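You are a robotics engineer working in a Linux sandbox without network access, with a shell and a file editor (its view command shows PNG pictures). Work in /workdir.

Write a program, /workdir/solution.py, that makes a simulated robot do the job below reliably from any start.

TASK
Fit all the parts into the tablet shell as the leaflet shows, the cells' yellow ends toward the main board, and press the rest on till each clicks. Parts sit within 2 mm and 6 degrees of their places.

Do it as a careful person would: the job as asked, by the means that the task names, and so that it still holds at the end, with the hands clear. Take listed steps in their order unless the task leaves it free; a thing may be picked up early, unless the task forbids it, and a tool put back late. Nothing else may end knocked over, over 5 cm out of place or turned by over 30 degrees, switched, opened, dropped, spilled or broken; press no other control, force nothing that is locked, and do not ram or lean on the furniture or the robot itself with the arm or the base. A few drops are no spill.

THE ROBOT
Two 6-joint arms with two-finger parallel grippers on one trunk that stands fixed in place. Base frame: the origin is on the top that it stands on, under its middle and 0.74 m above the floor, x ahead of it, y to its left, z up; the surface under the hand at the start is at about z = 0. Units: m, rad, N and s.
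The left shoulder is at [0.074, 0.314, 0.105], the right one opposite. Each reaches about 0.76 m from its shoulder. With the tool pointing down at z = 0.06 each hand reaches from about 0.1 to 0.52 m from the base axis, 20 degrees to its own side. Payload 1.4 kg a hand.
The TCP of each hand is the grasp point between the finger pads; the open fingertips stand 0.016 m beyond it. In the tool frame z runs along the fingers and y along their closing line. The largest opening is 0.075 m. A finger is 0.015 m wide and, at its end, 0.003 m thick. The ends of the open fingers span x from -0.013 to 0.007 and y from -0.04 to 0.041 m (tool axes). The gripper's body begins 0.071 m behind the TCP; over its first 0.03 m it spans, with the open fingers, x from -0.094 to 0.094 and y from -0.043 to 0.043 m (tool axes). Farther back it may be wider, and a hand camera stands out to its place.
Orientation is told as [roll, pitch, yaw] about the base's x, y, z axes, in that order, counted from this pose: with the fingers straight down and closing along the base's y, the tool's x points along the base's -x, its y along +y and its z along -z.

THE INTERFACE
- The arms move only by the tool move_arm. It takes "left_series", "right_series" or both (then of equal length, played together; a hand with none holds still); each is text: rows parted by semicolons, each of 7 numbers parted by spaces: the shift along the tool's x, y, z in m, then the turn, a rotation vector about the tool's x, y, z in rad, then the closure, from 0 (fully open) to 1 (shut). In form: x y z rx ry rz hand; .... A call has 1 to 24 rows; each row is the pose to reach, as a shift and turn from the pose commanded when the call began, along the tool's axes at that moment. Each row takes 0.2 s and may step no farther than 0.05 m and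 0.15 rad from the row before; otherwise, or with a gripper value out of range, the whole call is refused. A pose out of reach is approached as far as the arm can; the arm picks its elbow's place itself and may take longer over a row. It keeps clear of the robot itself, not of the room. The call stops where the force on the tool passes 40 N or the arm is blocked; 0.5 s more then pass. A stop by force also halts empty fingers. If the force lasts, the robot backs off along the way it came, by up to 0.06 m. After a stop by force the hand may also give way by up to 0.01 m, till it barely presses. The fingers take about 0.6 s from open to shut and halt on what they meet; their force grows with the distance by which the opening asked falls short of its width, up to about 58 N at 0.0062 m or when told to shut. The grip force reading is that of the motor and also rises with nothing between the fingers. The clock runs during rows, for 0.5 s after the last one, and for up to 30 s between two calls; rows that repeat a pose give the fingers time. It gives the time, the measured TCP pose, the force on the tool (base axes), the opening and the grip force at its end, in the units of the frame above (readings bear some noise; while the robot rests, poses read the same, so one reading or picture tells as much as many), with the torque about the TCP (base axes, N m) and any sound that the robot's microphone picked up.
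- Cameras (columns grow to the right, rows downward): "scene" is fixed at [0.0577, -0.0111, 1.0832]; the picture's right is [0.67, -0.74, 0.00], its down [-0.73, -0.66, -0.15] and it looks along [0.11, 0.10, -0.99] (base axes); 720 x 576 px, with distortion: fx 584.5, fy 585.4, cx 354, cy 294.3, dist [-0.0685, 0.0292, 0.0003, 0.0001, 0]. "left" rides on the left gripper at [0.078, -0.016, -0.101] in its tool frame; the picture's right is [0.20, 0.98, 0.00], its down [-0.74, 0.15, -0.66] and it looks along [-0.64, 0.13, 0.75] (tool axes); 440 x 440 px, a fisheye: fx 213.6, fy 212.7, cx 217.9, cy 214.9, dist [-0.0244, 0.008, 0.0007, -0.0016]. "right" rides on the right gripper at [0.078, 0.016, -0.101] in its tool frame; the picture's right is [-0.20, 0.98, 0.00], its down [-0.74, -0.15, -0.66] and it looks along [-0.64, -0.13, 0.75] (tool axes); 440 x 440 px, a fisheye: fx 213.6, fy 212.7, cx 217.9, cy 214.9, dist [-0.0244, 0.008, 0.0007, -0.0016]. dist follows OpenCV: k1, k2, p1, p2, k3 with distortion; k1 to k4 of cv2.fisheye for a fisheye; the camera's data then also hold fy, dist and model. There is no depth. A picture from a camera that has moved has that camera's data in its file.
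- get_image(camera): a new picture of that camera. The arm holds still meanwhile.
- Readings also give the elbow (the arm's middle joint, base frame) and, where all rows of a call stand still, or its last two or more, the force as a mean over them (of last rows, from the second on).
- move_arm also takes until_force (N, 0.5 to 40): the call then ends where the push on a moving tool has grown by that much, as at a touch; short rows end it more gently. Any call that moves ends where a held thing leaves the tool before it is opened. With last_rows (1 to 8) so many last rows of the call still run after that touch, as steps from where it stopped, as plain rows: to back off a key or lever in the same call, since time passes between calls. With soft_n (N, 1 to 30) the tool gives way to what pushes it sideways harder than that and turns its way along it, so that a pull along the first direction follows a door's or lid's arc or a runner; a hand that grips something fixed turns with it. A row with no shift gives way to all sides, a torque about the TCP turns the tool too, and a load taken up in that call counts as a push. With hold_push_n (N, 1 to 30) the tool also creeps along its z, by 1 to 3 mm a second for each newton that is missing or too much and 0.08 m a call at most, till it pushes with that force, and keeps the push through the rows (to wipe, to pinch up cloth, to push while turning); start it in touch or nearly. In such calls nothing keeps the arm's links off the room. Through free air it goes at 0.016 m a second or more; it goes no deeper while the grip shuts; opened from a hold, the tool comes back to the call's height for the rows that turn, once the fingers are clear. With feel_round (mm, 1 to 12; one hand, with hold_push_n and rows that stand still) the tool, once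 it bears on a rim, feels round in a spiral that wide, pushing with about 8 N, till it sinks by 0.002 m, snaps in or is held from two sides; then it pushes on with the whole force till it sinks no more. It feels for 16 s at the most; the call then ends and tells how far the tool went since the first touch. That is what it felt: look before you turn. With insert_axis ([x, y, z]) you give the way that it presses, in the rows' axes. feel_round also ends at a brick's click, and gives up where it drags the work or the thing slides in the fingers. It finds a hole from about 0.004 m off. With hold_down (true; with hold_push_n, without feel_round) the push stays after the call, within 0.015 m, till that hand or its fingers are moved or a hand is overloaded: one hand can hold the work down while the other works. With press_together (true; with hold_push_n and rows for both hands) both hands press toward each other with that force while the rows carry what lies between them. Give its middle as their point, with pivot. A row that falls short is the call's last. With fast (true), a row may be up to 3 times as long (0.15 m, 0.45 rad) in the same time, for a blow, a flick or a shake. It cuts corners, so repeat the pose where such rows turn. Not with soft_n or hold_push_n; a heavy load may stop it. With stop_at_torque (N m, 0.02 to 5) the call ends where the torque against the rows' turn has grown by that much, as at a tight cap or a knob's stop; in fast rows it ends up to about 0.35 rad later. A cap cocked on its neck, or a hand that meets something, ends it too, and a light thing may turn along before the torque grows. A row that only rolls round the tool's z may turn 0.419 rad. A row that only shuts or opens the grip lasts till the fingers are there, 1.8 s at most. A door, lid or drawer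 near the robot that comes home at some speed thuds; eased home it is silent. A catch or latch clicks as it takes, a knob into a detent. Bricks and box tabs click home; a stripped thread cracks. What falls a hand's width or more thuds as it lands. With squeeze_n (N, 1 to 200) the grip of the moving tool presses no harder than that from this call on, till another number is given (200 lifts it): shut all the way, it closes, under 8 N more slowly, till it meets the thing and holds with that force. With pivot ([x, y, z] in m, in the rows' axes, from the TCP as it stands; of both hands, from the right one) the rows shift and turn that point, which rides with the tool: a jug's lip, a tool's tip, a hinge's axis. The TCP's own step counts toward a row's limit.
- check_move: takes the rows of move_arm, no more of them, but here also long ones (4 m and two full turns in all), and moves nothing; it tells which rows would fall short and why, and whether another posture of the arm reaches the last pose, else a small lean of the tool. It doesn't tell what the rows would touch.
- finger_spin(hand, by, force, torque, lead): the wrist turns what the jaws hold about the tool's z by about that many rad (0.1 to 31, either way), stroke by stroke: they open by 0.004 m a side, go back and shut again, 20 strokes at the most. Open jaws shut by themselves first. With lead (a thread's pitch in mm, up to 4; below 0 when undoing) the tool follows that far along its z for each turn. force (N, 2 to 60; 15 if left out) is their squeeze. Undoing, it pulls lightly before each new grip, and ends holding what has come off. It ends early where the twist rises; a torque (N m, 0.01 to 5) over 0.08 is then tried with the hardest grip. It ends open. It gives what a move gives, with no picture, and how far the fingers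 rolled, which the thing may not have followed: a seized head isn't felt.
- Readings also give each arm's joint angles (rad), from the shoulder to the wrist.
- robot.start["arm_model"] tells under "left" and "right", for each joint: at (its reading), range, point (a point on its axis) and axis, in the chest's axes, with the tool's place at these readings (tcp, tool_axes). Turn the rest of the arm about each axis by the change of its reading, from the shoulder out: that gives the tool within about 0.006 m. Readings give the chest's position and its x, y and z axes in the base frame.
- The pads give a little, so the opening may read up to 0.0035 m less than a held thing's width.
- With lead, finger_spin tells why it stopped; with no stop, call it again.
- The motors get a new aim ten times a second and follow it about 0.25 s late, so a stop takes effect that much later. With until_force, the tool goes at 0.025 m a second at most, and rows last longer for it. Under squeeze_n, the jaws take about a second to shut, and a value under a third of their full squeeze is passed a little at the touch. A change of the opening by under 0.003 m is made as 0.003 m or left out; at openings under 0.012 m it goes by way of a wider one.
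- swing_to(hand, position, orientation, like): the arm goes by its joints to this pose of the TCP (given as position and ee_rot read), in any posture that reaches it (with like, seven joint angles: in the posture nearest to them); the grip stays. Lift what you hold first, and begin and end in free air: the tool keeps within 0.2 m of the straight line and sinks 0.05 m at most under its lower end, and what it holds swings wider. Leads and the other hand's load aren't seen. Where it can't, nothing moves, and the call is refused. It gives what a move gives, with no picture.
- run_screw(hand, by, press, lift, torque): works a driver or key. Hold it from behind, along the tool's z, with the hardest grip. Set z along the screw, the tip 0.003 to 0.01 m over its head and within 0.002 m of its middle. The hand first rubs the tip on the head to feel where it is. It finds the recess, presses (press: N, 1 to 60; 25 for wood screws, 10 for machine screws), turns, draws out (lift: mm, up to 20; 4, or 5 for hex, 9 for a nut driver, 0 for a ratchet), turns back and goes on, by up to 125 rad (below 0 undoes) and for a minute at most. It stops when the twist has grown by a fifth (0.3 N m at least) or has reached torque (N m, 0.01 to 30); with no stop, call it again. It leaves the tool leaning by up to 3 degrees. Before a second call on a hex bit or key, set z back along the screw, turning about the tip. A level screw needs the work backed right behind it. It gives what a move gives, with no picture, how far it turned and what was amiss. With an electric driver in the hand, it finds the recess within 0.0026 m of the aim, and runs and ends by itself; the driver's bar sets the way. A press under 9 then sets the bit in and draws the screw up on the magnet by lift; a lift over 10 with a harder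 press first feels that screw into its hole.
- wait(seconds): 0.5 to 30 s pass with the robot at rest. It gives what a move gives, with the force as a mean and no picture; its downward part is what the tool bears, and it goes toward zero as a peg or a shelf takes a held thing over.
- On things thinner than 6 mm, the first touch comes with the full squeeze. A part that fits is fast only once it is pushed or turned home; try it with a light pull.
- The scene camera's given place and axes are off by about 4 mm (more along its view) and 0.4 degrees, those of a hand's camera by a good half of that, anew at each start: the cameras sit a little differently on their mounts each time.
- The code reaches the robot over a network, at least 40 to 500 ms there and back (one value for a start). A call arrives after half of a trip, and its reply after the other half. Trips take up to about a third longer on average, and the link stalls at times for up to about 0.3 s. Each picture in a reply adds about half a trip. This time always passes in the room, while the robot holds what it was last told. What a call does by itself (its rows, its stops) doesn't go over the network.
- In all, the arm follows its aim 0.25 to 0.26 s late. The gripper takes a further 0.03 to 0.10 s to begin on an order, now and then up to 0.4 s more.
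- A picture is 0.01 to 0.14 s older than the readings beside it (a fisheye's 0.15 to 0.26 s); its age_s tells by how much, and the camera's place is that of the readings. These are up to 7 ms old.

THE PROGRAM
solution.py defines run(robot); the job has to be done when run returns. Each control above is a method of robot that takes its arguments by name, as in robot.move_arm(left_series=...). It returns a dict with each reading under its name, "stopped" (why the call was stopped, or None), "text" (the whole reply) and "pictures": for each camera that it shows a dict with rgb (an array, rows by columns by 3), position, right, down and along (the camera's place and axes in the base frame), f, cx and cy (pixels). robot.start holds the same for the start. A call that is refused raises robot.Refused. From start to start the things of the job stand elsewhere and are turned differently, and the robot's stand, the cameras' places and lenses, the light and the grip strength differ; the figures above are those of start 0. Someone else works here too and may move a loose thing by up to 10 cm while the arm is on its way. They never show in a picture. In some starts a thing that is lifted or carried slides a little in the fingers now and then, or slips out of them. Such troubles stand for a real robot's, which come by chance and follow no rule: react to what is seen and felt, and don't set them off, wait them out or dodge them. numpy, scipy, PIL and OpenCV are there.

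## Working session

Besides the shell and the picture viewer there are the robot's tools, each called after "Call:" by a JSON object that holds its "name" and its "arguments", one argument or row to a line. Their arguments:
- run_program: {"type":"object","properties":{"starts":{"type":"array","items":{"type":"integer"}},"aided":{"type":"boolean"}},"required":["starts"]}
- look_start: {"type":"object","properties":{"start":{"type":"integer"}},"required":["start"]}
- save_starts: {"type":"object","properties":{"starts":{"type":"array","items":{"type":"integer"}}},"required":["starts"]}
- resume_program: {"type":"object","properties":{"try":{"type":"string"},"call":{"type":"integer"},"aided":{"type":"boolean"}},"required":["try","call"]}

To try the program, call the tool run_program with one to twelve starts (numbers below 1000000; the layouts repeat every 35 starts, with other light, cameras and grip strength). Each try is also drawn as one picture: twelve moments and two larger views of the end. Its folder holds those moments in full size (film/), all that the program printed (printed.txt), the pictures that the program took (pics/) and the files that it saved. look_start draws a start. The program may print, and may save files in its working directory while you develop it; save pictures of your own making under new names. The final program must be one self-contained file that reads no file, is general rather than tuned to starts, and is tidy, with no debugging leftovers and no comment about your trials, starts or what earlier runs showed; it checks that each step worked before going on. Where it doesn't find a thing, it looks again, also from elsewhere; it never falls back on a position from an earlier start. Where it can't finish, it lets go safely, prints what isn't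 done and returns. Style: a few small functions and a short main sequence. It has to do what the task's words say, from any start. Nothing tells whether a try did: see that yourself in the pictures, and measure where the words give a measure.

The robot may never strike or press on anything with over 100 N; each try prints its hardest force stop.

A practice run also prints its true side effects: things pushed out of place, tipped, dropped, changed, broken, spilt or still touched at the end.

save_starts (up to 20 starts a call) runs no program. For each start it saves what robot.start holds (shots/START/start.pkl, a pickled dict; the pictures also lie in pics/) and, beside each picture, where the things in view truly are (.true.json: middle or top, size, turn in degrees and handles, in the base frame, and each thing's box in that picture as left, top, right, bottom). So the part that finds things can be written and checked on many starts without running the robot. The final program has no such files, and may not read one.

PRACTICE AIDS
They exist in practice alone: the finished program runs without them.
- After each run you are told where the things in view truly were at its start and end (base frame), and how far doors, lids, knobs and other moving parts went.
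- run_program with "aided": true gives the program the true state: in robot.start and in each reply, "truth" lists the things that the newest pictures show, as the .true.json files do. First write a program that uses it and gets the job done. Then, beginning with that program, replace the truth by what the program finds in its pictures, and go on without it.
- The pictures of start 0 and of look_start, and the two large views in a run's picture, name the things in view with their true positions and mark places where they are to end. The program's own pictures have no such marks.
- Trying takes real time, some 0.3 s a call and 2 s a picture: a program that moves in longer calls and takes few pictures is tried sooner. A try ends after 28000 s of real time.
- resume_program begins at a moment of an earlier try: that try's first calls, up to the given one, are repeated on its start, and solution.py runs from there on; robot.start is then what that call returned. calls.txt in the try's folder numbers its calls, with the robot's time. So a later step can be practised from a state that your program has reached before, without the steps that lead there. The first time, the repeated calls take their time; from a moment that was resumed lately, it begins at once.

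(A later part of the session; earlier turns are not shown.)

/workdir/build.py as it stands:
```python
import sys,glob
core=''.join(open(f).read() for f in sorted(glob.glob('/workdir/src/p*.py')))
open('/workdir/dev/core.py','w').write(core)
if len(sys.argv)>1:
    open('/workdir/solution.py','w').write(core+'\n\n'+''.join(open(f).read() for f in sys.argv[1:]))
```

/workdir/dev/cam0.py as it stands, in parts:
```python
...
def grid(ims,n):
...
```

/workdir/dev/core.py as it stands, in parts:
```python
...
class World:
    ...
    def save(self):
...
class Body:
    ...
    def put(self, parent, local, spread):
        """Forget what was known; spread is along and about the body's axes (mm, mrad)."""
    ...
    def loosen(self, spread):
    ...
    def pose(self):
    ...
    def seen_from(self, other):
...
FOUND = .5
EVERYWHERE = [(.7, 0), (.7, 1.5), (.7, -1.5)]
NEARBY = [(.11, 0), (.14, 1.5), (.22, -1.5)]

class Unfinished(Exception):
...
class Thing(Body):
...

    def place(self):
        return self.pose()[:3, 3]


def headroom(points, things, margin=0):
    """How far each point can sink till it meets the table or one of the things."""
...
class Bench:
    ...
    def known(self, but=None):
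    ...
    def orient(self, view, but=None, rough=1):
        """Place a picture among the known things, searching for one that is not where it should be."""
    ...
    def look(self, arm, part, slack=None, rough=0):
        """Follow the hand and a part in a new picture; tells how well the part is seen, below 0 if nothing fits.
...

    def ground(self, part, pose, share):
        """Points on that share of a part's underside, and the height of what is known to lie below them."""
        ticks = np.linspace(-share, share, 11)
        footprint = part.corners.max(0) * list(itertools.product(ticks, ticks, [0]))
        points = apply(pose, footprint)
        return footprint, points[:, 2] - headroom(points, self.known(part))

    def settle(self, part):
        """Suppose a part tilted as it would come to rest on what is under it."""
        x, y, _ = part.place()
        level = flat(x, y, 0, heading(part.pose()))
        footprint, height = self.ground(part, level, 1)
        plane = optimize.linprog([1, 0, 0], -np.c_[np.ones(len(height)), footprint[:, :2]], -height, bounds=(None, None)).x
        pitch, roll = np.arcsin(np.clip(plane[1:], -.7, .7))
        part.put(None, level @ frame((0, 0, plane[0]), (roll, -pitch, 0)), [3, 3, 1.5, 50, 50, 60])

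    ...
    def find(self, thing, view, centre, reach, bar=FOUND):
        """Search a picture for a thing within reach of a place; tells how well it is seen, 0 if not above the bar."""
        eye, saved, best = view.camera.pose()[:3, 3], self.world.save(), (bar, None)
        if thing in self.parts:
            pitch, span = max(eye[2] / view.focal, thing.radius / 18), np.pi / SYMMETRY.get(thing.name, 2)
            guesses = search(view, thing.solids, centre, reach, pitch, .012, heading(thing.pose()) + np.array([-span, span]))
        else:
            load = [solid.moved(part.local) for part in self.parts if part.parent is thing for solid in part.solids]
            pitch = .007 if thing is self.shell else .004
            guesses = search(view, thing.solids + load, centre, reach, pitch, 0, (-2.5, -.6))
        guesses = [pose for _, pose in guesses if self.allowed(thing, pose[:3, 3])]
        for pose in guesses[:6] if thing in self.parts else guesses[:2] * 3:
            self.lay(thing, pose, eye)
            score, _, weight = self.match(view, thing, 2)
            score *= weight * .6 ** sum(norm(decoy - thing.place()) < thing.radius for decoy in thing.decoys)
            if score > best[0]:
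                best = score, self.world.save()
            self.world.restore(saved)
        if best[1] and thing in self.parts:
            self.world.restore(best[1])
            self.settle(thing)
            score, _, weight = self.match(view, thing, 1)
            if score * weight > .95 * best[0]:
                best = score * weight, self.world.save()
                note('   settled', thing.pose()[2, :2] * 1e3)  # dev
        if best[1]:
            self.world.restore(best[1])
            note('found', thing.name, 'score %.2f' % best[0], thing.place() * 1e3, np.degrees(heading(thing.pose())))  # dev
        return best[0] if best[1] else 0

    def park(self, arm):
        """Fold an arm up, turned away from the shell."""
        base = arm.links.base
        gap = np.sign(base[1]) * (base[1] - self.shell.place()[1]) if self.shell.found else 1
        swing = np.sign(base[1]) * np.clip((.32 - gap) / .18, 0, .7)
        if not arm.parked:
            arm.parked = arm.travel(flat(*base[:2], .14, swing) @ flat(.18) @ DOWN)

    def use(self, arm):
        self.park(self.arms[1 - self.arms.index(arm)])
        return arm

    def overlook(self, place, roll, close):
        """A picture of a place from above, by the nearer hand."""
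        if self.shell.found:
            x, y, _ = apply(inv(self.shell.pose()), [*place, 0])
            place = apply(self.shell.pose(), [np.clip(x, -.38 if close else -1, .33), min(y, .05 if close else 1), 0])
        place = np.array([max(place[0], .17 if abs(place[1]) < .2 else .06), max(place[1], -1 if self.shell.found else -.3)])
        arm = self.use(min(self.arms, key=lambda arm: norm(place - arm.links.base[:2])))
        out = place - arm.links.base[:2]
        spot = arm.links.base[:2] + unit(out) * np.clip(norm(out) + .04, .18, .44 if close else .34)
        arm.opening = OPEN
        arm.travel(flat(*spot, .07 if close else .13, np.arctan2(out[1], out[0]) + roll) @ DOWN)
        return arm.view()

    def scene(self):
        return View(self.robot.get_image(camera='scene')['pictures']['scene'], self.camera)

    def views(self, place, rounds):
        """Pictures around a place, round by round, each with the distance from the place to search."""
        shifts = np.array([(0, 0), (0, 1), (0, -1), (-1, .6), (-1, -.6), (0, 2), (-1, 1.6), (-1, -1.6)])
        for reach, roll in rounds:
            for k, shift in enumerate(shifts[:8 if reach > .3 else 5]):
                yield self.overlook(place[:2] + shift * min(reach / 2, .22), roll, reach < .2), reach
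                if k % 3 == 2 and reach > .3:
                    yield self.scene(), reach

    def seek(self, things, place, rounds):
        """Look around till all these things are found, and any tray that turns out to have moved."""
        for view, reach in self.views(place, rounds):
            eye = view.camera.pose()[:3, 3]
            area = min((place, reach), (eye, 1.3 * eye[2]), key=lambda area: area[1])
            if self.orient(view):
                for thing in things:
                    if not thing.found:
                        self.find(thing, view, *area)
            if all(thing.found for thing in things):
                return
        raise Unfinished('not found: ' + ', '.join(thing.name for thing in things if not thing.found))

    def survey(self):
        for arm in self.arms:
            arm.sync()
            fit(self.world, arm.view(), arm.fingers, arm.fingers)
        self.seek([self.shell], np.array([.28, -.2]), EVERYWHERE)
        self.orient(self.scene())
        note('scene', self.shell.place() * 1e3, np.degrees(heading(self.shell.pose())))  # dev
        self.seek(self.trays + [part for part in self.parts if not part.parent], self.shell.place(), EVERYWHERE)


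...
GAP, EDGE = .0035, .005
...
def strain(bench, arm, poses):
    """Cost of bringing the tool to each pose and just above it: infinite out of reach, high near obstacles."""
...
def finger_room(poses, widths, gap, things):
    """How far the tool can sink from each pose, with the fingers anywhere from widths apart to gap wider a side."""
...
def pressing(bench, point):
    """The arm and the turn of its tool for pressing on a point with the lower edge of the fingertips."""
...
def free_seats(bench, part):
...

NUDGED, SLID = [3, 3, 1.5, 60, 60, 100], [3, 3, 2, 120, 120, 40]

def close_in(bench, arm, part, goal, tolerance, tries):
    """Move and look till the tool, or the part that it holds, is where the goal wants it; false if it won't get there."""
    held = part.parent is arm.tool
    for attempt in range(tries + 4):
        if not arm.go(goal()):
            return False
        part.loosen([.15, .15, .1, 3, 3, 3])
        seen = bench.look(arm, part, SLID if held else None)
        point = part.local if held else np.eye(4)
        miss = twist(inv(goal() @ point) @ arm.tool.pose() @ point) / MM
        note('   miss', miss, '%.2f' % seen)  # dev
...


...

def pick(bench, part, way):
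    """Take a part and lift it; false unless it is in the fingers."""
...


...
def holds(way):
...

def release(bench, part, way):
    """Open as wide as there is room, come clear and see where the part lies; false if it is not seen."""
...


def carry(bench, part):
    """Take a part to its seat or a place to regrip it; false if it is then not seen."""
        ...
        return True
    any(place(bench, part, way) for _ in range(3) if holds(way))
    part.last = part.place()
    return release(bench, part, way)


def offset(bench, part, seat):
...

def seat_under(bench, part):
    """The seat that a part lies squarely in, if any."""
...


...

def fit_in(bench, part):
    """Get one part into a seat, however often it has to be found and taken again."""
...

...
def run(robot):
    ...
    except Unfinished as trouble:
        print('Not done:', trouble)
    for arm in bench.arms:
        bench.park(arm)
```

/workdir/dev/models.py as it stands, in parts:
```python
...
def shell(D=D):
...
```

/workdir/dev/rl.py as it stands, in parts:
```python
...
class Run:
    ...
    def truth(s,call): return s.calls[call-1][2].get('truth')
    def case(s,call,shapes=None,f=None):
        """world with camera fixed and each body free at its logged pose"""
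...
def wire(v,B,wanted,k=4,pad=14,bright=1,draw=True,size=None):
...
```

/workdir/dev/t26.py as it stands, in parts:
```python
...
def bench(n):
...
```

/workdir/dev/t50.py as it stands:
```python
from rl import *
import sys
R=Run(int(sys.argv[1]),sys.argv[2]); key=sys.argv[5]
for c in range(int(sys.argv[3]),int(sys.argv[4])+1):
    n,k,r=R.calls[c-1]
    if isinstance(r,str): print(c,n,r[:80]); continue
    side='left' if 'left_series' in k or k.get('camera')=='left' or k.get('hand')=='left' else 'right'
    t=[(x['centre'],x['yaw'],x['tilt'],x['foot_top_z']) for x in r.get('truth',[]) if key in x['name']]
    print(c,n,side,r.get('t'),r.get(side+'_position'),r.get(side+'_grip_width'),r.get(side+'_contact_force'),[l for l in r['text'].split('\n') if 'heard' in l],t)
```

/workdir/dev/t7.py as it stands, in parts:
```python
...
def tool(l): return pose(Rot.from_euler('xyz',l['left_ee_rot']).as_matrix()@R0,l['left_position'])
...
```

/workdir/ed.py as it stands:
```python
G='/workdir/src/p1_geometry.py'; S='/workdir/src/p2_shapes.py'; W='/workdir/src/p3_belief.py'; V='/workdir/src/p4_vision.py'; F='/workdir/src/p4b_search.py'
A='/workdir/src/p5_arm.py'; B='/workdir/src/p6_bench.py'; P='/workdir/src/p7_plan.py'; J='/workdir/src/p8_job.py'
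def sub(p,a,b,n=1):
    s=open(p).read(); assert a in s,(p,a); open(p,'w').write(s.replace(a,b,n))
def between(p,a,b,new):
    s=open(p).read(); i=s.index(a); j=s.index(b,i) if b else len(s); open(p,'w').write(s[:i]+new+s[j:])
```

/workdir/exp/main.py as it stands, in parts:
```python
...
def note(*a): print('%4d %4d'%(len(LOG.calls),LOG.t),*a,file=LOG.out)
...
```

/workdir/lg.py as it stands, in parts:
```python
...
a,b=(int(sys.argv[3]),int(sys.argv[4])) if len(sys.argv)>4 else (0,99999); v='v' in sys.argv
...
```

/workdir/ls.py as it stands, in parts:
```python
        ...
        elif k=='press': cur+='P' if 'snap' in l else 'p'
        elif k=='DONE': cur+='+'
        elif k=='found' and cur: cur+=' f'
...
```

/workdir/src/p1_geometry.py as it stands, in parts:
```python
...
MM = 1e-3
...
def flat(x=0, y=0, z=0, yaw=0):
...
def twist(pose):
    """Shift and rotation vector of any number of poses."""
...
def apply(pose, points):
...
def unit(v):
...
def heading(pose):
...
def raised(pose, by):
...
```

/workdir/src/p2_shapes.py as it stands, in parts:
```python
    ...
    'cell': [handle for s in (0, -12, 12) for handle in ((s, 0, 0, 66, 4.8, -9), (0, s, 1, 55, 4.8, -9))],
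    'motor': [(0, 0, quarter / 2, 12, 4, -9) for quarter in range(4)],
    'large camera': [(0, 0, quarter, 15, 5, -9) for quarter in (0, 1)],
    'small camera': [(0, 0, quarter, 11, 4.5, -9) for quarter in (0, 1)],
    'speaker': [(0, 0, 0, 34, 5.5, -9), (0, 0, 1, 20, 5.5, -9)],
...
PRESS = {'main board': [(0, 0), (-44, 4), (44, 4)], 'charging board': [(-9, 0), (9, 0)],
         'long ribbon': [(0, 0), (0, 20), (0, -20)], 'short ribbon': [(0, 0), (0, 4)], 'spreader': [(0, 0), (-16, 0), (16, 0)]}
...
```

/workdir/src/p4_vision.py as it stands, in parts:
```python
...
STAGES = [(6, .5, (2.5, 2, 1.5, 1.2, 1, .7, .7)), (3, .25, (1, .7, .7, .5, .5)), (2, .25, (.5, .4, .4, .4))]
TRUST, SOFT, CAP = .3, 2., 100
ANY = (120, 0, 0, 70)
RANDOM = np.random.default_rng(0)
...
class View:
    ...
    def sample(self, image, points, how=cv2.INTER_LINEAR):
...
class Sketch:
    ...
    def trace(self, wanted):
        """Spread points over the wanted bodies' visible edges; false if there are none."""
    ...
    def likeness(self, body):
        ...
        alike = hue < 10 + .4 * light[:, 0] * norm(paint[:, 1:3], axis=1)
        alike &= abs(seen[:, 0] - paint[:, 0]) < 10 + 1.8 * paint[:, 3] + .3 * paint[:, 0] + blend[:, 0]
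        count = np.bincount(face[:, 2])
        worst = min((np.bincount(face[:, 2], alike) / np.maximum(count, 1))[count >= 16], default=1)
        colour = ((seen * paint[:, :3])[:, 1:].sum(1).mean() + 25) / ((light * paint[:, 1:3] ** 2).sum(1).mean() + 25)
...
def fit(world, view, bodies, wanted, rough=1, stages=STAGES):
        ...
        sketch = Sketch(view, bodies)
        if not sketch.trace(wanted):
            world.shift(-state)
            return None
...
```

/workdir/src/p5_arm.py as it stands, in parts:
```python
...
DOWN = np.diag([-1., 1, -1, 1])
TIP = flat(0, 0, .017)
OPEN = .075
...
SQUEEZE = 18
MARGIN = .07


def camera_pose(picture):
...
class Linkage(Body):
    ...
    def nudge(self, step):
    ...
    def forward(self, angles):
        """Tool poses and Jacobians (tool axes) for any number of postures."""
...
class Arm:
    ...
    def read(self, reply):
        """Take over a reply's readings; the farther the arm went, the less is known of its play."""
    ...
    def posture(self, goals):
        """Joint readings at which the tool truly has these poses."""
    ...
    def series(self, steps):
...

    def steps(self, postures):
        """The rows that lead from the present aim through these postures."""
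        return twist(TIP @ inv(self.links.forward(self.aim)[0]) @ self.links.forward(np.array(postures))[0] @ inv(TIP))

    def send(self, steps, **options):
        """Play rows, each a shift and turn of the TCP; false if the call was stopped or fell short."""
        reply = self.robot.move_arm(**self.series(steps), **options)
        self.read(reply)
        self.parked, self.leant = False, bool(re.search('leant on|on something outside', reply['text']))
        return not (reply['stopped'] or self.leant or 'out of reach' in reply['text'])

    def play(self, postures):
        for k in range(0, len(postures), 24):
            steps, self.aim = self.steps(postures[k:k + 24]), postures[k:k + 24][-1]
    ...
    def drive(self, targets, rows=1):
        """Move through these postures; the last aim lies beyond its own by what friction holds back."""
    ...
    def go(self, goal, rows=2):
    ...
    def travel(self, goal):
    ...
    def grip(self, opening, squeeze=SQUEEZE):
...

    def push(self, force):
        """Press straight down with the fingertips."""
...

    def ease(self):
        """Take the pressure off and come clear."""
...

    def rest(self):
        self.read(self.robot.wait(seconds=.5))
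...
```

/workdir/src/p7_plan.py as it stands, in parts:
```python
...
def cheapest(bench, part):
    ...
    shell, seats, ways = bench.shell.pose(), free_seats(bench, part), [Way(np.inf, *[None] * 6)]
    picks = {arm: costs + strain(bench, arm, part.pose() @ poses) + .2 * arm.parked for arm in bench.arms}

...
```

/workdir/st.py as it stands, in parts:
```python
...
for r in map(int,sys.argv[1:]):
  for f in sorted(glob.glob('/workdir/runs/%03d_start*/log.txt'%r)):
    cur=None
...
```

```bash
cd /workdir; python3 lg.py 24 174 572 584 | cut -c1-150; python3 lg.py 24 174 246 291 | cut -c1-150; cd dev; python3 t50.py 24 174 578 584 "shield" | cut -c1-260; python3 t50.py 24 174 820 824 "copper" | cut -c1-200; python3 t50.py 24 174 250 256 "large" | cut -c1-200
```

```text
574 in hand [0.77 0.01 0.35 2.05 12.38 -2.56] release 0.0048 0.54
576 miss [-1.0 1.5 0.8 9.8 0.9 -3.8] 0.54
578 miss [-0.6 -0.5 -0.2 -7.3 0.2 1.7] 0.42
580 miss [0.1 0.4 -0.8 -5.0 -7.6 1.4] 0.61
580 drop [0.1 0.3 4.0 -5.0 -7.6 1.4]
583 lies [-2.4 2.7 -0.2 -7.3 -7.1 27.1]
583 PART short can 1
583 plan 6.4 left lean 0.0 (0, 0, np.False_) True [22. 54. 21.9]
246 in hand [1.47 -0.06 0.94 -2.75 -13.29 0.06] release 0.0037 0.34
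248 miss [-0.2 1.7 0.7 -3.5 -10.4 1.9] 0.47
250 miss [-0.5 -0.0 -0.3 -1.8 -10.6 -0.3] 0.54
252 miss [-0.0 0.4 0.1 -0.2 -6.6 -2.6] 0.50
252 drop [-0.0 0.4 3.8 -0.2 -6.6 -2.6]
255 lies [-0.5 1.3 0.7 2.4 8.1 -10.9]
259 laid [-0.3 1.5 0.6 10.5 23.2 -23.8]
261 miss [-0.6 0.1 -3.2 -2.9 -1.9 4.7] 0.43
263 miss [0.2 -0.4 1.8 3.1 2.4 -9.4] 0.42
264 press (0, 0) 13 [0.6 -1.1 11.6] []
265 press (0, 0) 22 [-2.9 0. 20.5] []
266 press (0, 0) 30 [-4.6 0.5 27.8] []
267 press (0, 0) 30 [-4.8 0.9 28.7] []
274 laid [-1.3 2.3 0.9 27.6 40.8 -49.2]
274 PART large camera 1
274 plan 1.1 left lean 0.0 (0, 0, np.False_) True [-70. 50. 18.]
281 miss [-0.9 -1.9 -0.0 2.2 1.9 2.8] 0.53
283 miss [-0.6 0.0 -0.3 -0.9 0.8 3.3] 0.49
285 miss [-0.3 -0.4 -1.7 -1.1 1.7 -1.4] 0.45
287 closed 0.019 [0.29 0.39 3.73] plan z 1.5 [-0.6 -1.6 6.1]
291 lies [-2.4 2.5 1.5 29.5 33.8 -30.4]
291 PART large camera 2
291 plan 1.1 left lean 0.0 (1, 0, np.False_) False [-70. 50. 18.]
578 get_image left None None None None [] [([0.369, 0.114, 0.023], -90.0, 0, [0.022, 0.023]), ([0.369, 0.07, 0.028], -89.0, 1, [0.027, 0.029])]
579 move_arm left 625.9 [0.3664, 0.0637, 0.0403] 0.0154 [1.5, -0.9, -0.9] [] [([0.369, 0.114, 0.023], -90.0, 0, [0.022, 0.023]), ([0.37, 0.069, 0.027], -89.0, 1, [0.026, 0.029])]
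580 get_image left None None None None [] [([0.369, 0.114, 0.023], -90.0, 0, [0.022, 0.023]), ([0.37, 0.069, 0.027], -89.0, 1, [0.026, 0.029])]
581 move_arm left 627.8 [0.366, 0.0635, 0.0406] 0.0285 [1.1, -0.4, 0.1] [] [([0.369, 0.114, 0.023], -90.0, 0, [0.022, 0.023]), ([0.372, 0.072, 0.022], -86.0, 1, [0.021, 0.024])]
582 move_arm left 628.8 [0.3666, 0.0632, 0.0645] 0.0285 [2.3, -0.8, 0.4] [] [([0.369, 0.114, 0.023], -90.0, 0, [0.022, 0.023]), ([0.372, 0.072, 0.022], -86.0, 2, [0.021, 0.024])]
583 get_image left None None None None [] [([0.369, 0.114, 0.023], -90.0, 0, [0.022, 0.023]), ([0.372, 0.072, 0.022], -86.0, 2, [0.021, 0.024])]
584 check_move left None None None None [] [([0.369, 0.114, 0.023], -90.0, 0, [0.022, 0.023]), ([0.372, 0.072, 0.022], -86.0, 2, [0.021, 0.024])]
820 move_arm right 887.1 [0.3681, 0.074, 0.0423] 0.0174 [1.9, 2.1, 0.2] [] []
821 get_image right None None None None [] []
822 move_arm right 888.9 [0.368, 0.0738, 0.0422] 0.0214 [1.7, 3.1, 0.1] [] []
823 move_arm right 889.9 [0.3698, 0.0746, 0.0648] 0.0214 [-1.7, -2.8, -1.4] [] []
824 get_image right None None None None [] []
250 get_image left None None None None [] [([0.365, 0.161, 0.025], -90.0, 1, [0.021, 0.028])]
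251 move_arm left 284.2 [0.3616, 0.1556, 0.0357] 0.0144 [-0.9, 0.3, -1.2] [] [([0.365, 0.161, 0.025], -90.0, 2, [0.022, 0.029])]
252 get_image left None None None None [] [([0.366, 0.161, 0.026], -90.0, 2, [0.022, 0.029])]
253 move_arm left 286.1 [0.3622, 0.1554, 0.0363] 0.0274 [0.4, 1.0, -0.3] [] [([0.367, 0.162, 0.023], -89.0, 14, [0.017, 0.029])]
254 move_arm left 287.1 [0.3614, 0.1563, 0.0585] 0.0274 [0.1, -0.6, -0.7] [] [([0.367, 0.162, 0.023], -89.0, 14, [0.017, 0.029])]
255 get_image left None None None None [] [([0.367, 0.162, 0.023], -89.0, 14, [0.017, 0.029])]
256 check_move left None None None None [] [([0.367, 0.162, 0.023], -89.0, 14, [0.017, 0.029])]
```

```bash
cd /workdir/dev; cat > t60.py <<'E'
from rl import *
import sys,re
vec=lambda l:np.array(l[l.index('[')+1:l.index(']')].split(),float)
rows=[]
for r in map(int,sys.argv[1:]):
  for d in sorted(glob.glob('/workdir/runs/%03d_start*'%r)):
    R=Run(r,d.split('start')[1]); cur=None
    for l in open(d+'/log.txt'):
        w=l.split()
        if len(w)<3 or not w[0].isdigit(): continue
        c=int(w[0])
        if w[2]=='PART': cur=dict(name=' '.join(w[3:-1]))
        elif w[2]=='closed': cur['slip']=vec(l)
        elif w[2]=='in': cur['hand']=vec(l)
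        elif w[2]=='drop' and '[' in l and abs(vec(l)[:2]).max()<3 and c in R.by:
            f=R.by[c]; B=f[6]; part=[b for b in B if b[3]=='tool' and b[0]==cur['name']]; shell=[b for b in B if b[0]=='shell']
            if not part or not shell or not R.truth(c): continue
            P=part[0][2]; tool=P@inv(part[0][4])
            if abs((inv(shell[0][2])@P)[1,3])>.09: continue
            t=min(R.truth(c),key=lambda x:norm(np.array(x['centre'])-P[:3,3]-[0,0,.002]))
            if norm(np.array(t['centre'])-P[:3,3])>.014: continue
            ends=[x['centre'] for k in range(c,len(R.calls)) if not isinstance(R.calls[k][2],str) for x in R.calls[k][2].get('truth',[]) if x['name']==t['name'] and norm(np.array(x['centre'])-t['centre'])<.01]
            true=(np.array(t['centre'])-ends[-1])*1e3; est=shell[0][2][:3,:3]@vec(l)[:3]; e=est-true
            fw=unit(np.r_[-tool[:2,0],0]); sd=np.cross([0,0,1],fw)
            rows.append([e@fw,e@sd,e[2]])
            print(d.split('start')[1],c,cur['name'][:12].ljust(12),'err fw/side/z',np.round(rows[-1],1),'hand-slip',np.round(cur['hand'][:3]+cur['slip']*[1,0,-1]*0,1),np.round(cur['slip'],1))
rows=np.array(rows); print(rows.mean(0),rows.std(0))
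E
python3 t60.py 24 | cut -c1-130
```

```text
140 58 main board   err fw/side/z [-0.   0.4  0.2] hand-slip [-0.4  1.1  2.1] [-0.4 -0.5  0.5]
140 109 charging boa err fw/side/z [-0.1 -0.1 -0.1] hand-slip [-0.1  0.2  0.5] [ 0.1 -0.5  2. ]
140 149 cell         err fw/side/z [ 0.4 -0.  -0.3] hand-slip [-0.1  1.1 -0.4] [-1.3 -1.2  0.7]
140 180 cell         err fw/side/z [0.6 0.2 0.3] hand-slip [-0.3 -1.4 -3.6] [-0.3 -1.5  1.1]
140 213 motor        err fw/side/z [ 0.8 -0.4 -0.2] hand-slip [-0.5  0.3  0.1] [-0.4  1.3 -0.2]
140 248 large camera err fw/side/z [ 1.3  0.3 -0.6] hand-slip [-0.3  1.6  0.4] [-1.1 -0.4  0. ]
140 290 small camera err fw/side/z [-0.   0.3 -0.4] hand-slip [ 0.2  0.2 -0. ] [ 0.2 -0.5  0.4]
140 322 speaker      err fw/side/z [0.4 0.3 0.1] hand-slip [-0.   0.2  0.1] [0.3 0.3 0.1]
140 361 speaker      err fw/side/z [0.  0.4 0. ] hand-slip [-0.2 -1.2 -0.8] [-0.6  0.7 -0.5]
140 395 speaker      err fw/side/z [ 0.5 -0.1 -0.2] hand-slip [-0.2  1.6  1. ] [-1.   0.  -0.5]
140 433 speaker      err fw/side/z [ 0.8 -0.5 -0.6] hand-slip [-0.2  1.3  0.4] [-0.2  0.2  0.4]
140 478 long can     err fw/side/z [-0.1 -0.2  0.5] hand-slip [0.  0.2 0.7] [ 0.2 -0.8 -0.4]
140 524 short can    err fw/side/z [ 1.3 -0.5 -0.6] hand-slip [-0.6  0.  -0.2] [-0.1 -0.6  0.6]
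140 560 long ribbon  err fw/side/z [ 0.1 -0.6  1. ] hand-slip [-0.   4.3 -0.6] [0.1 0.6 0.9]
140 590 short ribbon err fw/side/z [-0.4 -0.5 -0.2] hand-slip [0.1 1.  1.9] [-0.   0.4 -1.1]
144 63 main board   err fw/side/z [ 0.1 -0.4  0.2] hand-slip [-0.2  0.4  0.3] [-0.6 -0.1  2.9]
144 106 charging boa err fw/side/z [ 0.4  0.2 -0.5] hand-slip [-0.5  0.1  0.3] [0.1 0.1 0.3]
144 152 cell         err fw/side/z [ 0.5 -0.3 -0.6] hand-slip [-0.   0.7  0.3] [ 0.3 -0.1  0.9]
144 212 cell         err fw/side/z [ 0.4 -0.   0.1] hand-slip [ 1.2 -0.   0. ] [-0.9  0.   0.1]
150 60 main board   err fw/side/z [-0.5  0.1  0.5] hand-slip [ 0.  -0.4 -0.7] [ 0.2 -0.2  2.8]
150 107 charging boa err fw/side/z [-0.1 -0.   1.7] hand-slip [-0.2  0.3  0. ] [-0.2  0.9  0.9]
160 98 charging boa err fw/side/z [ 0.3 -0.5 -0.2] hand-slip [0.2 0.2 0.4] [-0.1  0.4  1.3]
160 159 cell         err fw/side/z [ 0.4 -0.2  0.1] hand-slip [ 0.  -2.3 -5.6] [-2.2  0.9 -0. ]
160 200 cell         err fw/side/z [ 0.2 -0.2 -0.1] hand-slip [-0.  -0.1  1. ] [-0.2  1.1 -0.9]
160 227 motor        err fw/side/z [ 1.4 -0.8 -1. ] hand-slip [-3.7 -3.2 -2. ] [-0.6 -0.5 -0.3]
174 75 main board   err fw/side/z [-0.3  0.5 -0.1] hand-slip [ 1.2  0.2 -0.2] [-1.3  0.4  1.4]
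174 112 charging boa err fw/side/z [-0.7 -0.2  0.8] hand-slip [-0.1 -0.1  0.4] [0.4 0.7 0.9]
174 157 cell         err fw/side/z [ 1.  -0.3 -1.1] hand-slip [-0.  -0.4  0.8] [ 0.7 -0.6  3. ]
174 187 cell         err fw/side/z [ 0.2 -0.1 -0.3] hand-slip [ 1.8 -0.   1.1] [-1.  -0.9 -0.1]
174 218 motor        err fw/side/z [ 0.5 -0.4 -0.4] hand-slip [ 0.1 -0.1 -0.7] [0.3 0.5 0.9]
174 252 large camera err fw/side/z [ 0.9 -0.5 -1.2] hand-slip [ 1.5 -0.1  0.9] [-1.   0.6 -0.4]
174 314 large camera err fw/side/z [ 0.5 -0.1 -0.4] hand-slip [ 0.5  0.4 -0.1] [-0.2 -1.1 -0. ]
174 344 small camera err fw/side/z [-0.4  0.  -0. ] hand-slip [1.2 0.  1. ] [-0.7  0.8 -0.6]
174 391 speaker      err fw/side/z [0.  0.1 1.3] hand-slip [-0.1  0.7  0.5] [-0.2 -0.9 -0.3]
174 426 speaker      err fw/side/z [-0.1 -0.   0.5] hand-slip [-0.2  1.5  1. ] [ 0.2 -0.7  0.4]
174 457 speaker      err fw/side/z [ 0.2 -0.  -0.4] hand-slip [-0.3  0.9  1. ] [ 0.1  0.3 -0.3]
174 500 speaker      err fw/side/z [ 0.7 -0.4  0.5] hand-slip [-0.2  0.8  1.1] [-0.7 -0.4 -1.1]
174 546 long can     err fw/side/z [0.7 0.3 1. ] hand-slip [-0.2 -0.  -0.1] [0.3 0.7 0.1]
174 580 short can    err fw/side/z [ 1.1 -0.6  0. ] hand-slip [0.8 0.  0.4] [-0.4 -0.6 -0. ]
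174 602 short can    err fw/side/z [ 1.9  0.3 -0.7] hand-slip [-1.6  0.2 -1.1] [-0.  -0.9  2.3]
174 644 long ribbon  err fw/side/z [ 1.5 -0.  -1.9] hand-slip [ 0.2  0.  -0.9] [ 0.7 -0.9  1. ]
174 682 short ribbon err fw/side/z [-0.6 -0.5  0.7] hand-slip [0.3 0.4 0.8] [-0.2  0.4 -0.8]
174 769 short ribbon err fw/side/z [-0.1  0.6  0.4] hand-slip [0.1 0.  0.7] [-0.  -0.2 -0.5]
174 821 spreader     err fw/side/z [-0.7 -0.1  2.4] hand-slip [-1.8  0.2  1.2] [-1.1 -0.9 -0.1]
[ 0.34 -0.11  0.01] [0.6  0.33 0.76]
```

```bash
cd /workdir; python3 lg.py 24 140 607 625 v | cut -c1-200; awk '$1>=607 && $1<=625 {p=1} p&&/match/{print $3,$4,$5,$6,$7,$8,$9}' runs/024_start140/log.txt | head -12 | tr '\n' ';'; cd dev; python3 - <<'E'
from rl import *
R=Run(24,140); ims=[]
for c in [k for k in R.by if 607<=k<=620][:3]:
    w,v,B,name=R.case(c,f=[f for f in R.fits if f[1].get('call')==c and f[0]=='match'][0]); T=[b for b in B if b.name=='short ribbon']; T=[max(T,key=lambda b:b.id)] if 0 else [min(T,key=lambda b:b.pose()[2,3])]
    print(c,v.camera.gain, v.sample(v.ycc,apply(inv(v.camera.pose())@T[0].pose(),[[[0,y*MM,.0007] for y in (-11,-5,0,5,11)]]))[0].round().tolist())
    ims.append(wire(v,B,T,size=300,draw=0))
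save('a',grid(ims,3))
E
```

```text
607 DONE short ribbon [0.0 -0.1 -0.0 0.3 0.0 -4.3]  |T.96|shri .84*.88*.94
607 PART short ribbon 0
607 plan 3.7 left lean -0.3 (0, 0, np.False_) False [-40. 25.4 22.9]
609 ! check_move ['left hand would fall short: row 8, 9 (row 8: the arm would meet the other arm; short by 0.0 m and 0.0 rad; no clear posture reaches the last pose from here; it does with the tool tu
609 plan 4.1 right lean -0.3 (1, 2, np.False_) False [-40. 25.4 22.9]
short_ribbon 0.96 50 0.19 1.00 235 -188;short_ribbon 0.96 53 0.19 1.00 235 -188;short_ribbon 0.66 52 0.14 0.74 234 -193;short_ribbon 0.68 49 0.14 0.74 234 -192;short_ribbon 0.85 38 0.50 0.59 236 -187;short_ribbon 0.38 23 0.00 0.00 249 -143;short_ribbon 0.71 57 0.91 0.83 236 -188;short_ribbon 0.41 38 0.86 0.52 356 -182;short_ribbon 0.44 38 0.94 0.49 354 -175;short_ribbon 0.44 51 0.00 0.88 255 -131;short_ribbon 0.36 57 0.84 0.84 236 -184;short_ribbon 0.59 28 0.36 0.63 353 -213;607 [0.84 0.84 0.81] [[108.0, 1.0, -1.0], [113.0, 44.0, 66.0], [110.0, 47.0, 76.0], [106.0, 45.0, 72.0], [110.0, 1.0, 1.0]]
613 [0.84 0.84 0.81] [[304.0, -2.0, -9.0], [209.0, 23.0, 18.0], [221.0, 21.0, 17.0], [185.0, 23.0, 22.0], [307.0, -2.0, -6.0]]
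615 [0.84 0.84 0.81] [[132.0, 3.0, -1.0], [92.0, 37.0, 55.0], [85.0, 41.0, 61.0], [88.0, 39.0, 56.0], [89.0, 1.0, 0.0]]
```

View /workdir/v/a.png

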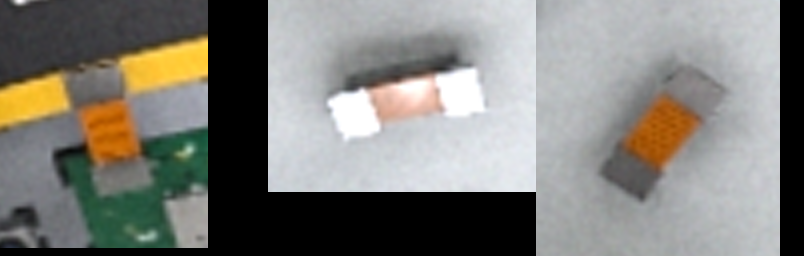

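```bash
cd /workdir/dev; python3 - <<'E'
from rl import *
import re,collections
C=collections.Counter(); shown=0
for s in (140,144,150,160,174):
    R=Run(24,s)
    for i,(n,k,r) in enumerate(R.calls):
        if n=='check_move' and 'fall short' in r['text']:
            rows=np.array([x.split() for x in list(k.values())[0].split(';')],float)
            t=[l for l in r['text'].split('\n') if 'fall short' in l][0]
            print(s,i+1,len(rows),'maxrot %.1f'%norm(rows[:,3:6],axis=1).max(),'step %.1f'%norm(np.diff(rows[:,3:6],axis=0),axis=1).max() if len(rows)>1 else '',t[:170].replace('would fall short','').replace('no clear posture reaches the last pose from here','NCP'))
E
```

```text
140 18 8 maxrot 2.6 step 0.4 right hand : row 8 (row 8: the arm would meet the robot's body; short by 0.027 m and 0.0 rad; NCP; it does wi
140 265 4 maxrot 0.2 step 0.1 left hand : row 3, 4 (row 3: the arm would meet the robot's body; short by 0.011 m and 0.017 rad; NCP; it doe
140 266 5 maxrot 0.1 step 0.0 left hand : row 4, 5 (row 4: the arm would meet the robot's body; short by 0.032 m and 0.017 rad; NCP; it doe
140 267 4 maxrot 0.4 step 0.2 left hand : row 4 (row 4: the arm would meet the robot's body; short by 0.023 m and 0.0 rad; NCP; it does wit
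140 268 4 maxrot 0.3 step 0.2 left hand : row 4 (row 4: the arm would meet the robot's body; short by 0.039 m and 0.0 rad; NCP; it does wit
140 269 5 maxrot 0.1 step 0.0 left hand : row 4, 5 (row 4: the arm would meet the robot's body; short by 0.05 m and 0.017 rad; NCP; it does
140 609 9 maxrot 1.0 step 0.2 left hand : row 8, 9 (row 8: the arm would meet the other arm; short by 0.004 m and 0.0 rad; NCP; it does wit
144 166 5 maxrot 1.6 step 0.5 right hand : row 5 (row 5: the arm would meet the other arm; short by 0.055 m and 0.052 rad; NCP; it does wit
144 177 5 maxrot 1.6 step 0.5 right hand : row 5 (row 5: the arm would meet the robot's body; short by 0.014 m and 0.0 rad; NCP; it does wi
144 178 5 maxrot 1.6 step 0.5 right hand : row 5 (row 5: the arm would meet the robot's body; short by 0.029 m and 0.0 rad; NCP; it does wi
144 399 8 maxrot 3.1 step 5.8 left hand : row 7, 8 (row 7: joint 6 at its end (1 is at the shoulder); short by 0.01 m and 2.478 rad; another posture of the arm reaches the last pose)
144 400 8 maxrot 3.1 step 5.8 left hand : row 7, 8 (row 7: joint 6 at its end (1 is at the shoulder); short by 0.01 m and 2.478 rad; another posture of the arm reaches the last pose)
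144 401 8 maxrot 3.1 step 5.8 left hand : row 7, 8 (row 7: joint 6 at its end (1 is at the shoulder); short by 0.01 m and 2.461 rad; another posture of the arm reaches the last pose)
144 402 8 maxrot 3.1 step 5.8 left hand : row 7, 8 (row 7: joint 6 at its end (1 is at the shoulder); short by 0.01 m and 2.496 rad; another posture of the arm reaches the last pose)
150 79 8 maxrot 3.1 step 5.7 left hand : row 7, 8 (row 7: joint 6 at its end (1 is at the shoulder); short by 0.058 m and 2.129 rad; another posture of the arm reaches the last pose)
150 80 8 maxrot 3.1 step 5.7 left hand : row 7, 8 (row 7: joint 6 at its end (1 is at the shoulder); short by 0.058 m and 2.112 rad; another posture of the arm reaches the last pose)
150 81 8 maxrot 3.1 step 5.7 left hand : row 7, 8 (row 7: joint 6 at its end (1 is at the shoulder); short by 0.059 m and 2.129 rad; another posture of the arm reaches the last pose)
150 112 8 maxrot 3.1 step 5.8 right hand : row 7, 8 (row 7: joint 6 at its end (1 is at the shoulder); short by 0.012 m and 3.019 rad; another posture of the arm reaches the last pose)
160 396 8 maxrot 3.1 step 5.8 right hand : row 7, 8 (row 7: joint 6 at its end (1 is at the shoulder); short by 0.015 m and 2.409 rad; another posture of the arm reaches the last pose)
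160 511 8 maxrot 3.1 step 5.8 right hand : row 7, 8 (row 7: joint 6 at its end (1 is at the shoulder); short by 0.01 m and 2.618 rad; another posture of the arm reaches the last pose)
174 747 9 maxrot 2.3 step 0.4 left hand : row 9 (row 9: the arm would meet the other arm; short by 0.047 m and 0.192 rad; NCP; it does with
174 748 9 maxrot 2.1 step 0.4 left hand : row 9 (row 9: the arm would meet the other arm; short by 0.028 m and 0.0 rad; NCP; it does with t
```

```bash
cd /workdir; cp -r src /tmp/src_ctx6; python3 - <<'E'
from ed import *
# fit guard
sub(V,"        if not sketch.trace(wanted):\n","        if not (wanted and sketch.trace(wanted)):\n")
# glare
sub(V,"""+ .3 * paint[:, 0] + blend[:, 0]
""","""+ .3 * paint[:, 0] + blend[:, 0]
        alike |= seen[:, 0] > GLARE
""")
sub(V,"TRUST, SOFT, CAP = .3, 2., 100","TRUST, SOFT, CAP, GLARE = .3, 2., 100, 205")
# handles
sub(S,"'motor': [(0, 0, quarter / 2, 12, 4, -9) for quarter in range(4)],","'motor': [(0, 0, quarter, 12, 4, 0) for quarter in (0, 1)],")
sub(S,"(0, 0, quarter, 11, 4.5, -9)","(0, 0, quarter, 11, 4.5, 0)")
sub(S,"(0, 0, quarter, 15, 5, -9)","(0, 0, quarter, 15, 5, 0)")
# unwrap
between(A,"    def steps(self, postures):","    def send(",'''    def steps(self, postures):
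        """The rows that lead from the present aim through these postures."""
        steps = twist(TIP @ inv(self.links.forward(self.aim)[0]) @ self.links.forward(np.array(postures))[0] @ inv(TIP))
        for before, turn in zip(steps[:, 3:], steps[1:, 3:]):
            if norm(turn - before) > np.pi:
                turn -= 2 * np.pi * unit(turn)
        return steps

''')
sub(A,"""        reply = self.robot.move_arm(**self.series(steps), **options)
        self.read(reply)
        self.parked, self.leant = False, bool(""","""        try:
            reply = self.robot.move_arm(**self.series(steps), **options)
        except self.robot.Refused:
            note('   ! refused [refused')  # dev
            return False
        self.read(reply)
        self.leant = bool(""")
between(A,"    def push(self, force):","    def ease(",'''    def push(self, force, shift=(0, 0, 0)):
        """Press straight down with the fingertips, and then drag them by a shift."""
        axes = self.tool.pose()[:3, :3]
        rows = np.outer([0, 0, 0, 0, .3, .7, 1, 1], [*shift @ axes, 0, 0, 0])
        return self.send(rows, hold_push_n=force, insert_axis=(-axes[2]).tolist())

''')
sub(A,"    def rest(self):",'''    def park(self, parked):
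        """Stand the arm upright, out of the other's way, or bring it down again."""
        folded = flat(*self.links.base[:2], .14) @ flat(.2) @ DOWN
        if parked and not self.parked:
            self.parked = self.travel(folded)
            if self.parked:
                self.drive([UPRIGHT])
        elif self.parked and not parked:
            self.parked = False
            self.drive([self.posture(folded)])

    def rest(self):''')
sub(A,"MARGIN = .07\n","MARGIN = .07\nUPRIGHT = np.array([0, -.15, 1.1, .7, np.pi / 2, 0])\n")
between(B,"    def park(self, arm):","    def scene(self):",'''    def use(self, arm):
        self.arms[1 - self.arms.index(arm)].park(True)
        arm.park(False)
        return arm

    def overlook(self, place, roll, close):
        """A picture of a place from above, by the nearer hand."""
        if not self.shell.found:
            place = np.clip(place, (.2, -.3), (.4, .3))
        arm = self.use(min(self.arms, key=lambda arm: norm(place - arm.links.base[:2])))
        base, radii = arm.links.base[:2], np.arange(.18, .45 if close else .35, .04)
        poses = np.array([flat(*base, .07 if close else .13, swing) @ flat(radius, 0, 0, roll) @ DOWN
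                          for swing in np.arange(-12, 13) / 6 for radius in radii])
        cost = 30 * norm(poses[:, :2, 3] - place - .04 * unit(place - base), axis=1)
        arm.opening = OPEN
        arm.travel(poses[np.argmin(cost + 3 * strain(self, arm, poses) if self.shell.found else cost)])
        return arm.view()

''')
sub(B,"""EVERYWHERE = [(.7, 0), (.7, 1.5), (.7, -1.5)]
NEARBY = [(.11, 0), (.14, 1.5), (.22, -1.5)]""","""EVERYWHERE = [(.7, 0, FOUND), (.7, 1.5, FOUND), (.7, -1.5, .4)]
NEARBY = [(.11, 0, FOUND), (.14, 1.5, .42), (.22, -1.5, .35)]""")
between(B,"    def views(self, place, rounds):","    def survey(",'''    def views(self, place, reach, roll):
        """Pictures of all that lies within reach of a place."""
        shifts = np.array([(0, 0), (0, 1), (0, -1), (-1, .6), (-1, -.6), (0, 2), (-1, 1.6), (-1, -1.6)])
        for k, shift in enumerate(shifts[:8 if reach > .3 else 5]):
            yield self.overlook(place[:2] + shift * min(reach / 2, .22), roll, reach < .2)
            if k % 3 == 2 and reach > .3:
                yield self.scene()

    def seek(self, things, place, rounds):
        """Look around till all these things are found; each round has its reach, turn of the hand and bar."""
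        for reach, roll, bar in rounds:
            for view in self.views(place, reach, roll):
                eye = view.camera.pose()[:3, 3]
                area = min((place, reach), (eye, 1.3 * eye[2]), key=lambda area: area[1])
                for thing in things if self.orient(view) else []:
                    if not thing.found:
                        self.find(thing, view, *area, bar)
                if all(thing.found for thing in things):
                    return
        raise Unfinished('not found: ' + ', '.join(thing.name for thing in things if not thing.found))

''')
sub(B,"score *= weight * .6 ** sum","score *= weight * .75 ** sum")

sub(J,"[3, 3, 2, 120, 120, 40]","[1.5, 1.5, 3, 120, 120, 40]")
sub(J,"        part.loosen([.15, .15, .1, 3, 3, 3])\n","        part.loosen([.03, .03, .1, 3, 3, 3] if held else [.15, .15, .1, 3, 3, 3])\n")
between(J,"def pick(","def place(",'''def clasp(bench, part, way):
    """Close the fingers; tells where the part sits between them, seen while it still lies at its known height."""
    arm, closing = way.arm, way.grip[:3, 1]
    off = twist(inv(part.pose()) @ arm.tool.pose() @ inv(way.grip))
    if way.shallow:
        arm.push(min(22, 5 + 5 * len(part.failed)))
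    arm.grip(0)
    note('   closed', arm.width, off * 1e3, 'plan z %.1f' % (way.grip[2, 3] * 1e3), arm.force)  # dev
    if abs(arm.width - way.width) > .003:
        arm.grip(min(OPEN, way.width + 2 * GAP))
        return None
    part.nudge(np.r_[closing * (closing @ off[:3]), 0, 0, off[5]])
    part.loosen([.6, .6, .05, 8, 8, 15])
    bench.look(arm, part, rough=1)
    note('   clasp', twist(way.grip @ part.seen_from(arm.tool)) * 1e3)  # dev
    return part.seen_from(arm.tool)


def pick(bench, part, way):
    """Take a part and lift it; false unless it is in the fingers."""
    arm, above = way.arm, lambda height: lambda: raised(part.pose() @ way.grip, height)
    arm.grip(min(OPEN, way.width + 2 * GAP + .001))
    if not (close_in(bench, arm, part, above(.011), [1.3, 1.3, 3, 40, 40, 40], 4)
            and close_in(bench, arm, part, above(.002 * way.shallow), [2, 1.5, 1.3 + way.shallow, 60, 60, 40], 2)):
        return False
    held = clasp(bench, part, way)
    if way.shallow:
        arm.ease()
    else:
        arm.go(raised(arm.tool.pose(), .035), 4)
    if held is not None and holds(way):
        part.put(arm.tool, held, [.15, .15, .5, 25, 25, 10])
    return part.parent is arm.tool


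''')
between(J,"def release(","def carry(",'''def lower(bench, part, way):
    """Bring a held part straight down till it is just clear of what lies below."""
    arm, others = way.arm, bench.known(part)
    room = min(headroom(bench.underside(part), others).min(), finger_room(arm.tool.pose(), way.width, .002, others))
    arm.go(raised(arm.tool.pose(), min(0, .004 - room)), 4)


def release(bench, part, way):
    """Open as wide as there is room, come clear and see where the part lies; false if it is not seen."""
    arm, tool = way.arm, way.arm.tool.pose()
    note('   drop', holds(way) and offset(bench, part, way.target))  # dev
    gaps = [gap for gap in (.006, .004, .003) if finger_room(tool, way.width, gap, bench.known(part)) > 0
            and finger_room(tool, way.width + 2 * gap, 0, [part]) > -MM]
    if holds(way) and norm(offset(bench, part, way.target)[:2]) < 5:
        pose = part.seen_from(bench.shell)
        part.put(bench.shell, flat(*pose[:2, 3], way.target[2, 3] + MM, heading(pose)), [1, 1, 1, 25, 25, 25])
    else:
        bench.settle(part)
    arm.grip(min(OPEN, way.width + 2 * max(gaps, default=.002)))
    arm.go(raised(arm.tool.pose(), .022))
    return bench.look(arm, part, NUDGED, 1) > part.faint / 2


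''')
sub(J,"    any(place(bench, part, way) for _ in range(3) if holds(way))\n","""    if not any(place(bench, part, way) for _ in range(3) if holds(way)) and holds(way):
        lower(bench, part, way)
""")
between(J,"def seat_under(","def fit_in(",'''def seat_near(bench, part):
    """The seat that a part lies squarely in or just beside, if any."""
    for seat in free_seats(bench, part):
        off = offset(bench, part, seat)
        if norm(off[:2]) < 6 and (abs(off[5]) < 80 or part.name == 'motor'):
            return seat


def hover(bench, part, spot):
    """Bring shut fingertips just over a spot of a part; gives their arm, or None if they don't get there."""
    point = lambda: apply(part.pose(), [*np.array(spot) * MM, .01])
    arm, turn = pressing(bench, point() - [0, 0, .007])

    def above():
        pose = flat(*point()) @ turn
        return raised(pose, .003 - finger_room(pose, 0, 0, bench.known()))

    arm.opening = 0
    arm.travel(raised(above(), .02))
    arm.grip(0)
    part.loosen([.5, .5, .2, 5, 5, 15])
    bench.look(arm, part, NUDGED if part.seat is None else None, 1)
    note('   laid', offset(bench, part, min(free_seats(bench, part), key=lambda seat: norm(offset(bench, part, seat)[:2]))))  # dev
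    if seat_near(bench, part) is not None and close_in(bench, arm, part, above, [1, 1, 2, 90, 90, 90], 5):
        return arm


def slide(bench, arm, part):
    """Drag a part under the fingertips till it lies in its seat; false if it doesn't get there."""
    for attempt in range(9):
        seat = seat_near(bench, part)
        if seat is None:
            return False
        miss = ((bench.shell.pose() @ seat)[:3, 3] - part.place()) * [1, 1, 0]
        if norm(miss) < (.0007 if attempt else .0011):
            return True
        arm.push(4, miss)
        part.nudge(np.r_[miss @ part.pose()[:3, :3] / 2, 0, 0, 0])
        part.loosen([1 + 500 * norm(miss)] * 2 + [.3, 10, 10, 20])
        bench.look(arm, part, NUDGED, 1)
        note('   slid', offset(bench, part, seat), arm.force)  # dev
    return norm(miss) < .0015


def press(bench, part, spot):
    """Press a spot of a part, ever harder, till it clicks; a cell is only slid into its seat."""
    arm, heard = hover(bench, part, spot), len(bench.sounds)
    if arm is None:
        return
    if (part.seat is not None or slide(bench, arm, part)) and part.name != 'cell':
        for force in (13, 22, 30, 30):
            if 'snap' in bench.sounds[heard:] or not arm.push(force):
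                break
            note('   press', spot, force, arm.force, bench.sounds[heard:])  # dev
    arm.ease()
    if 'snap' not in bench.sounds[heard:]:
        part.loosen([.7, .7, .7, 20, 20, 20])
        bench.look(arm, part, NUDGED, 1)


def fitted(bench, part, heard):
    """True if a part is in a seat: a cell lying flat in it, anything else having clicked since so many sounds."""
    seat = seat_near(bench, part)
    if seat is not None and part.name == 'cell':
        return (abs(offset(bench, part, seat)) < [.9, .9, 1.2, 20, 20, 25]).all()
    return seat is not None and bench.sounds[heard:][-1:] == ['snap']


def fasten(bench, part, heard):
    """If a part lies at a seat, get it home; true if it is then fitted."""
    note('   lies', offset(bench, part, min(free_seats(bench, part), key=lambda seat: norm(offset(bench, part, seat)[:2]))))  # dev
    for spot in PRESS.get(part.name, [(0, 0)] * 2):
        if seat_near(bench, part) is not None and not fitted(bench, part, heard):
            press(bench, part, spot)
    if not fitted(bench, part, heard):
        return False
    part.seat = seat_near(bench, part)
    part.put(bench.shell, part.seat, [.3, .3, .2, 3, 3, 8])
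    bench.look(next(arm for arm in bench.arms if not arm.parked), part, rough=1)
    note('   DONE', part.name, offset(bench, part, part.seat))  # dev
    return True


''')
sub(J,"""        print('Not done:', trouble)
    for arm in bench.arms:
        bench.park(arm)""","""        print(f'Stopped, as {trouble}. Not fitted:', ', '.join(part.name for part in bench.parts if part.seat is None))
    for arm in bench.arms:
        arm.park(True)""")
sub(B,"raise Unfinished('not found: ' + ', '.join(thing.name for thing in things if not thing.found))","raise Unfinished(f'the {next(thing.name for thing in things if not thing.found)} is not found')")
between(B,"    def ground(self, part, pose, share):","    def settle(",'''    def ground(self, part, pose, share):
        """Points on that share of a part's underside, and the height of what is known to lie below them."""
        ticks = np.linspace(-share, share, 11)
        footprint = part.corners.max(0) * list(itertools.product(ticks, ticks, [0]))
        points = apply(pose, footprint)
        return footprint, points[:, 2] - headroom(points, self.known(part))

''')
sub(J,"""    room = min(headroom(bench.underside(part), others).min(), finger_room(arm.tool.pose(), way.width, .002, others))
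""","""    footprint, height = bench.ground(part, part.pose(), 1)
    room = min(*apply(part.pose(), footprint)[:, 2] - height, finger_room(arm.tool.pose(), way.width, .002, others))
""")
E
sed -i "s/elif k=='DONE'/elif k=='slid': cur+='s'\n        elif k=='DONE'/" ls.py
python3 build.py exp/main.py; cat dev/t26.py | head -40; ls exp
```

```text
from layouts import *
import core,sys
core.note=print; core.record=lambda *a:0
def bench(n):
    class R: start=pickle.load(open(f'/workdir/shots/{n}/start.pkl','rb'))
    B=Bench(R); L=layout(n)
    if n==2: L['shell']=flat(.312,-.11,0,-np.pi/2)
    for th in [B.shell]+B.trays:
        T=L.get(NEW.get(th.name,th.name))
        if T is None: T=flat(.25,L['shell'][1,3]+(.29 if th.name=='left tray' else -.29),0,-np.pi/2)
        B.lay(th,T,None)
    loose=list(L['loose'])
    for p in B.parts:
        if not p.parent:
            c=[l for l in loose if l[0]==NEW.get(p.name,p.name)]
            if c:
                loose=[l for l in loose if l is not c[0]]; T=c[0][1].copy(); T[2,3]=max(0,T[2,3]); p.put(None,T,[0]*6); p.found=True
    return B
if __name__=='__main__':
  for n in eval(sys.argv[1]):
    B=bench(n); out=[]; t=time.process_time()
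    for name in core.SEATS:
        for part in [p for p in B.parts if p.name==name and p.found]:
            s=''.join(x[:2] for x in name.split())+':'
            for it in range(3):
                cost,arm,grip,width,sh,mark,target=cheapest(B,part)
                if cost==np.inf: s+='INF'; break
                lean=np.arccos(-grip[2,2])
                s+='%s%.0f%s'%(arm.side[0].upper(),cost,'h%d'%mark[0]*(name=='main board')+'s'*int(sh))+('/%.1f'%lean if lean>.01 else '')
                part.put(B.shell,target,[0]*6)
                if target[2,3]: part.seat=target; break
                s+='>'
            out.append(s)
    print(n,'%.0fs'%(time.process_time()-t),' '.join(out),flush=True)
common.py
e1.py
e2.py
e3.py
e4.py
e5.py
e6.py
grips.py
lab.py
late.py
main.py
reach.py
```

```bash
cd /workdir; cat > exp/skew.py <<'E'

_plan=plan
def plan(bench,part):
    way=_plan(bench,part)
    if int(os.getcwd().split('start')[-1])%2 and way.target[2,3] and not getattr(part,'skewed',0):
        part.tries=getattr(part,'tries',0)+1
        a=RANDOM.uniform(0,7) if part.tries==1 else part.angle; part.angle=a
        return way._replace(target=flat(.0027*np.cos(a),.0027*np.sin(a))@way.target)
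    return way
_release=release
def release(bench,part,way):
    part.skewed=way.target[2,3]>0
    return _release(bench,part,way)
E
sed -i 's/+ .2 \* arm.parked/+ .5 * arm.parked/' src/p7_plan.py; python3 build.py exp/main.py exp/skew.py; cd dev; python3 t26.py "[0,19]"
```

```text
0 5s mabo:R6h5s/0.1 chbo:R2s ce:L4 ce:L2 mo:L1 laca:L1 smca:L8 sp:L1 sp:L1 sp:L1 sp:L2 loca:R4/0.3 shca:R3/0.2 lori:R2/0.1 shri:R2/0.1 shri:R4/0.3 sp:R3/0.2
19 2s mabo:R3h0s/0.1 chbo:R3 ce:R2/0.1 ce:R2s mo:R1 laca:R1 smca:R1 sp:R1 sp:R1 sp:R1 sp:R1 loca:R3/0.2 shca:R2 lori:R6/0.5 shri:R1 shri:R2/0.1 sp:R3
```

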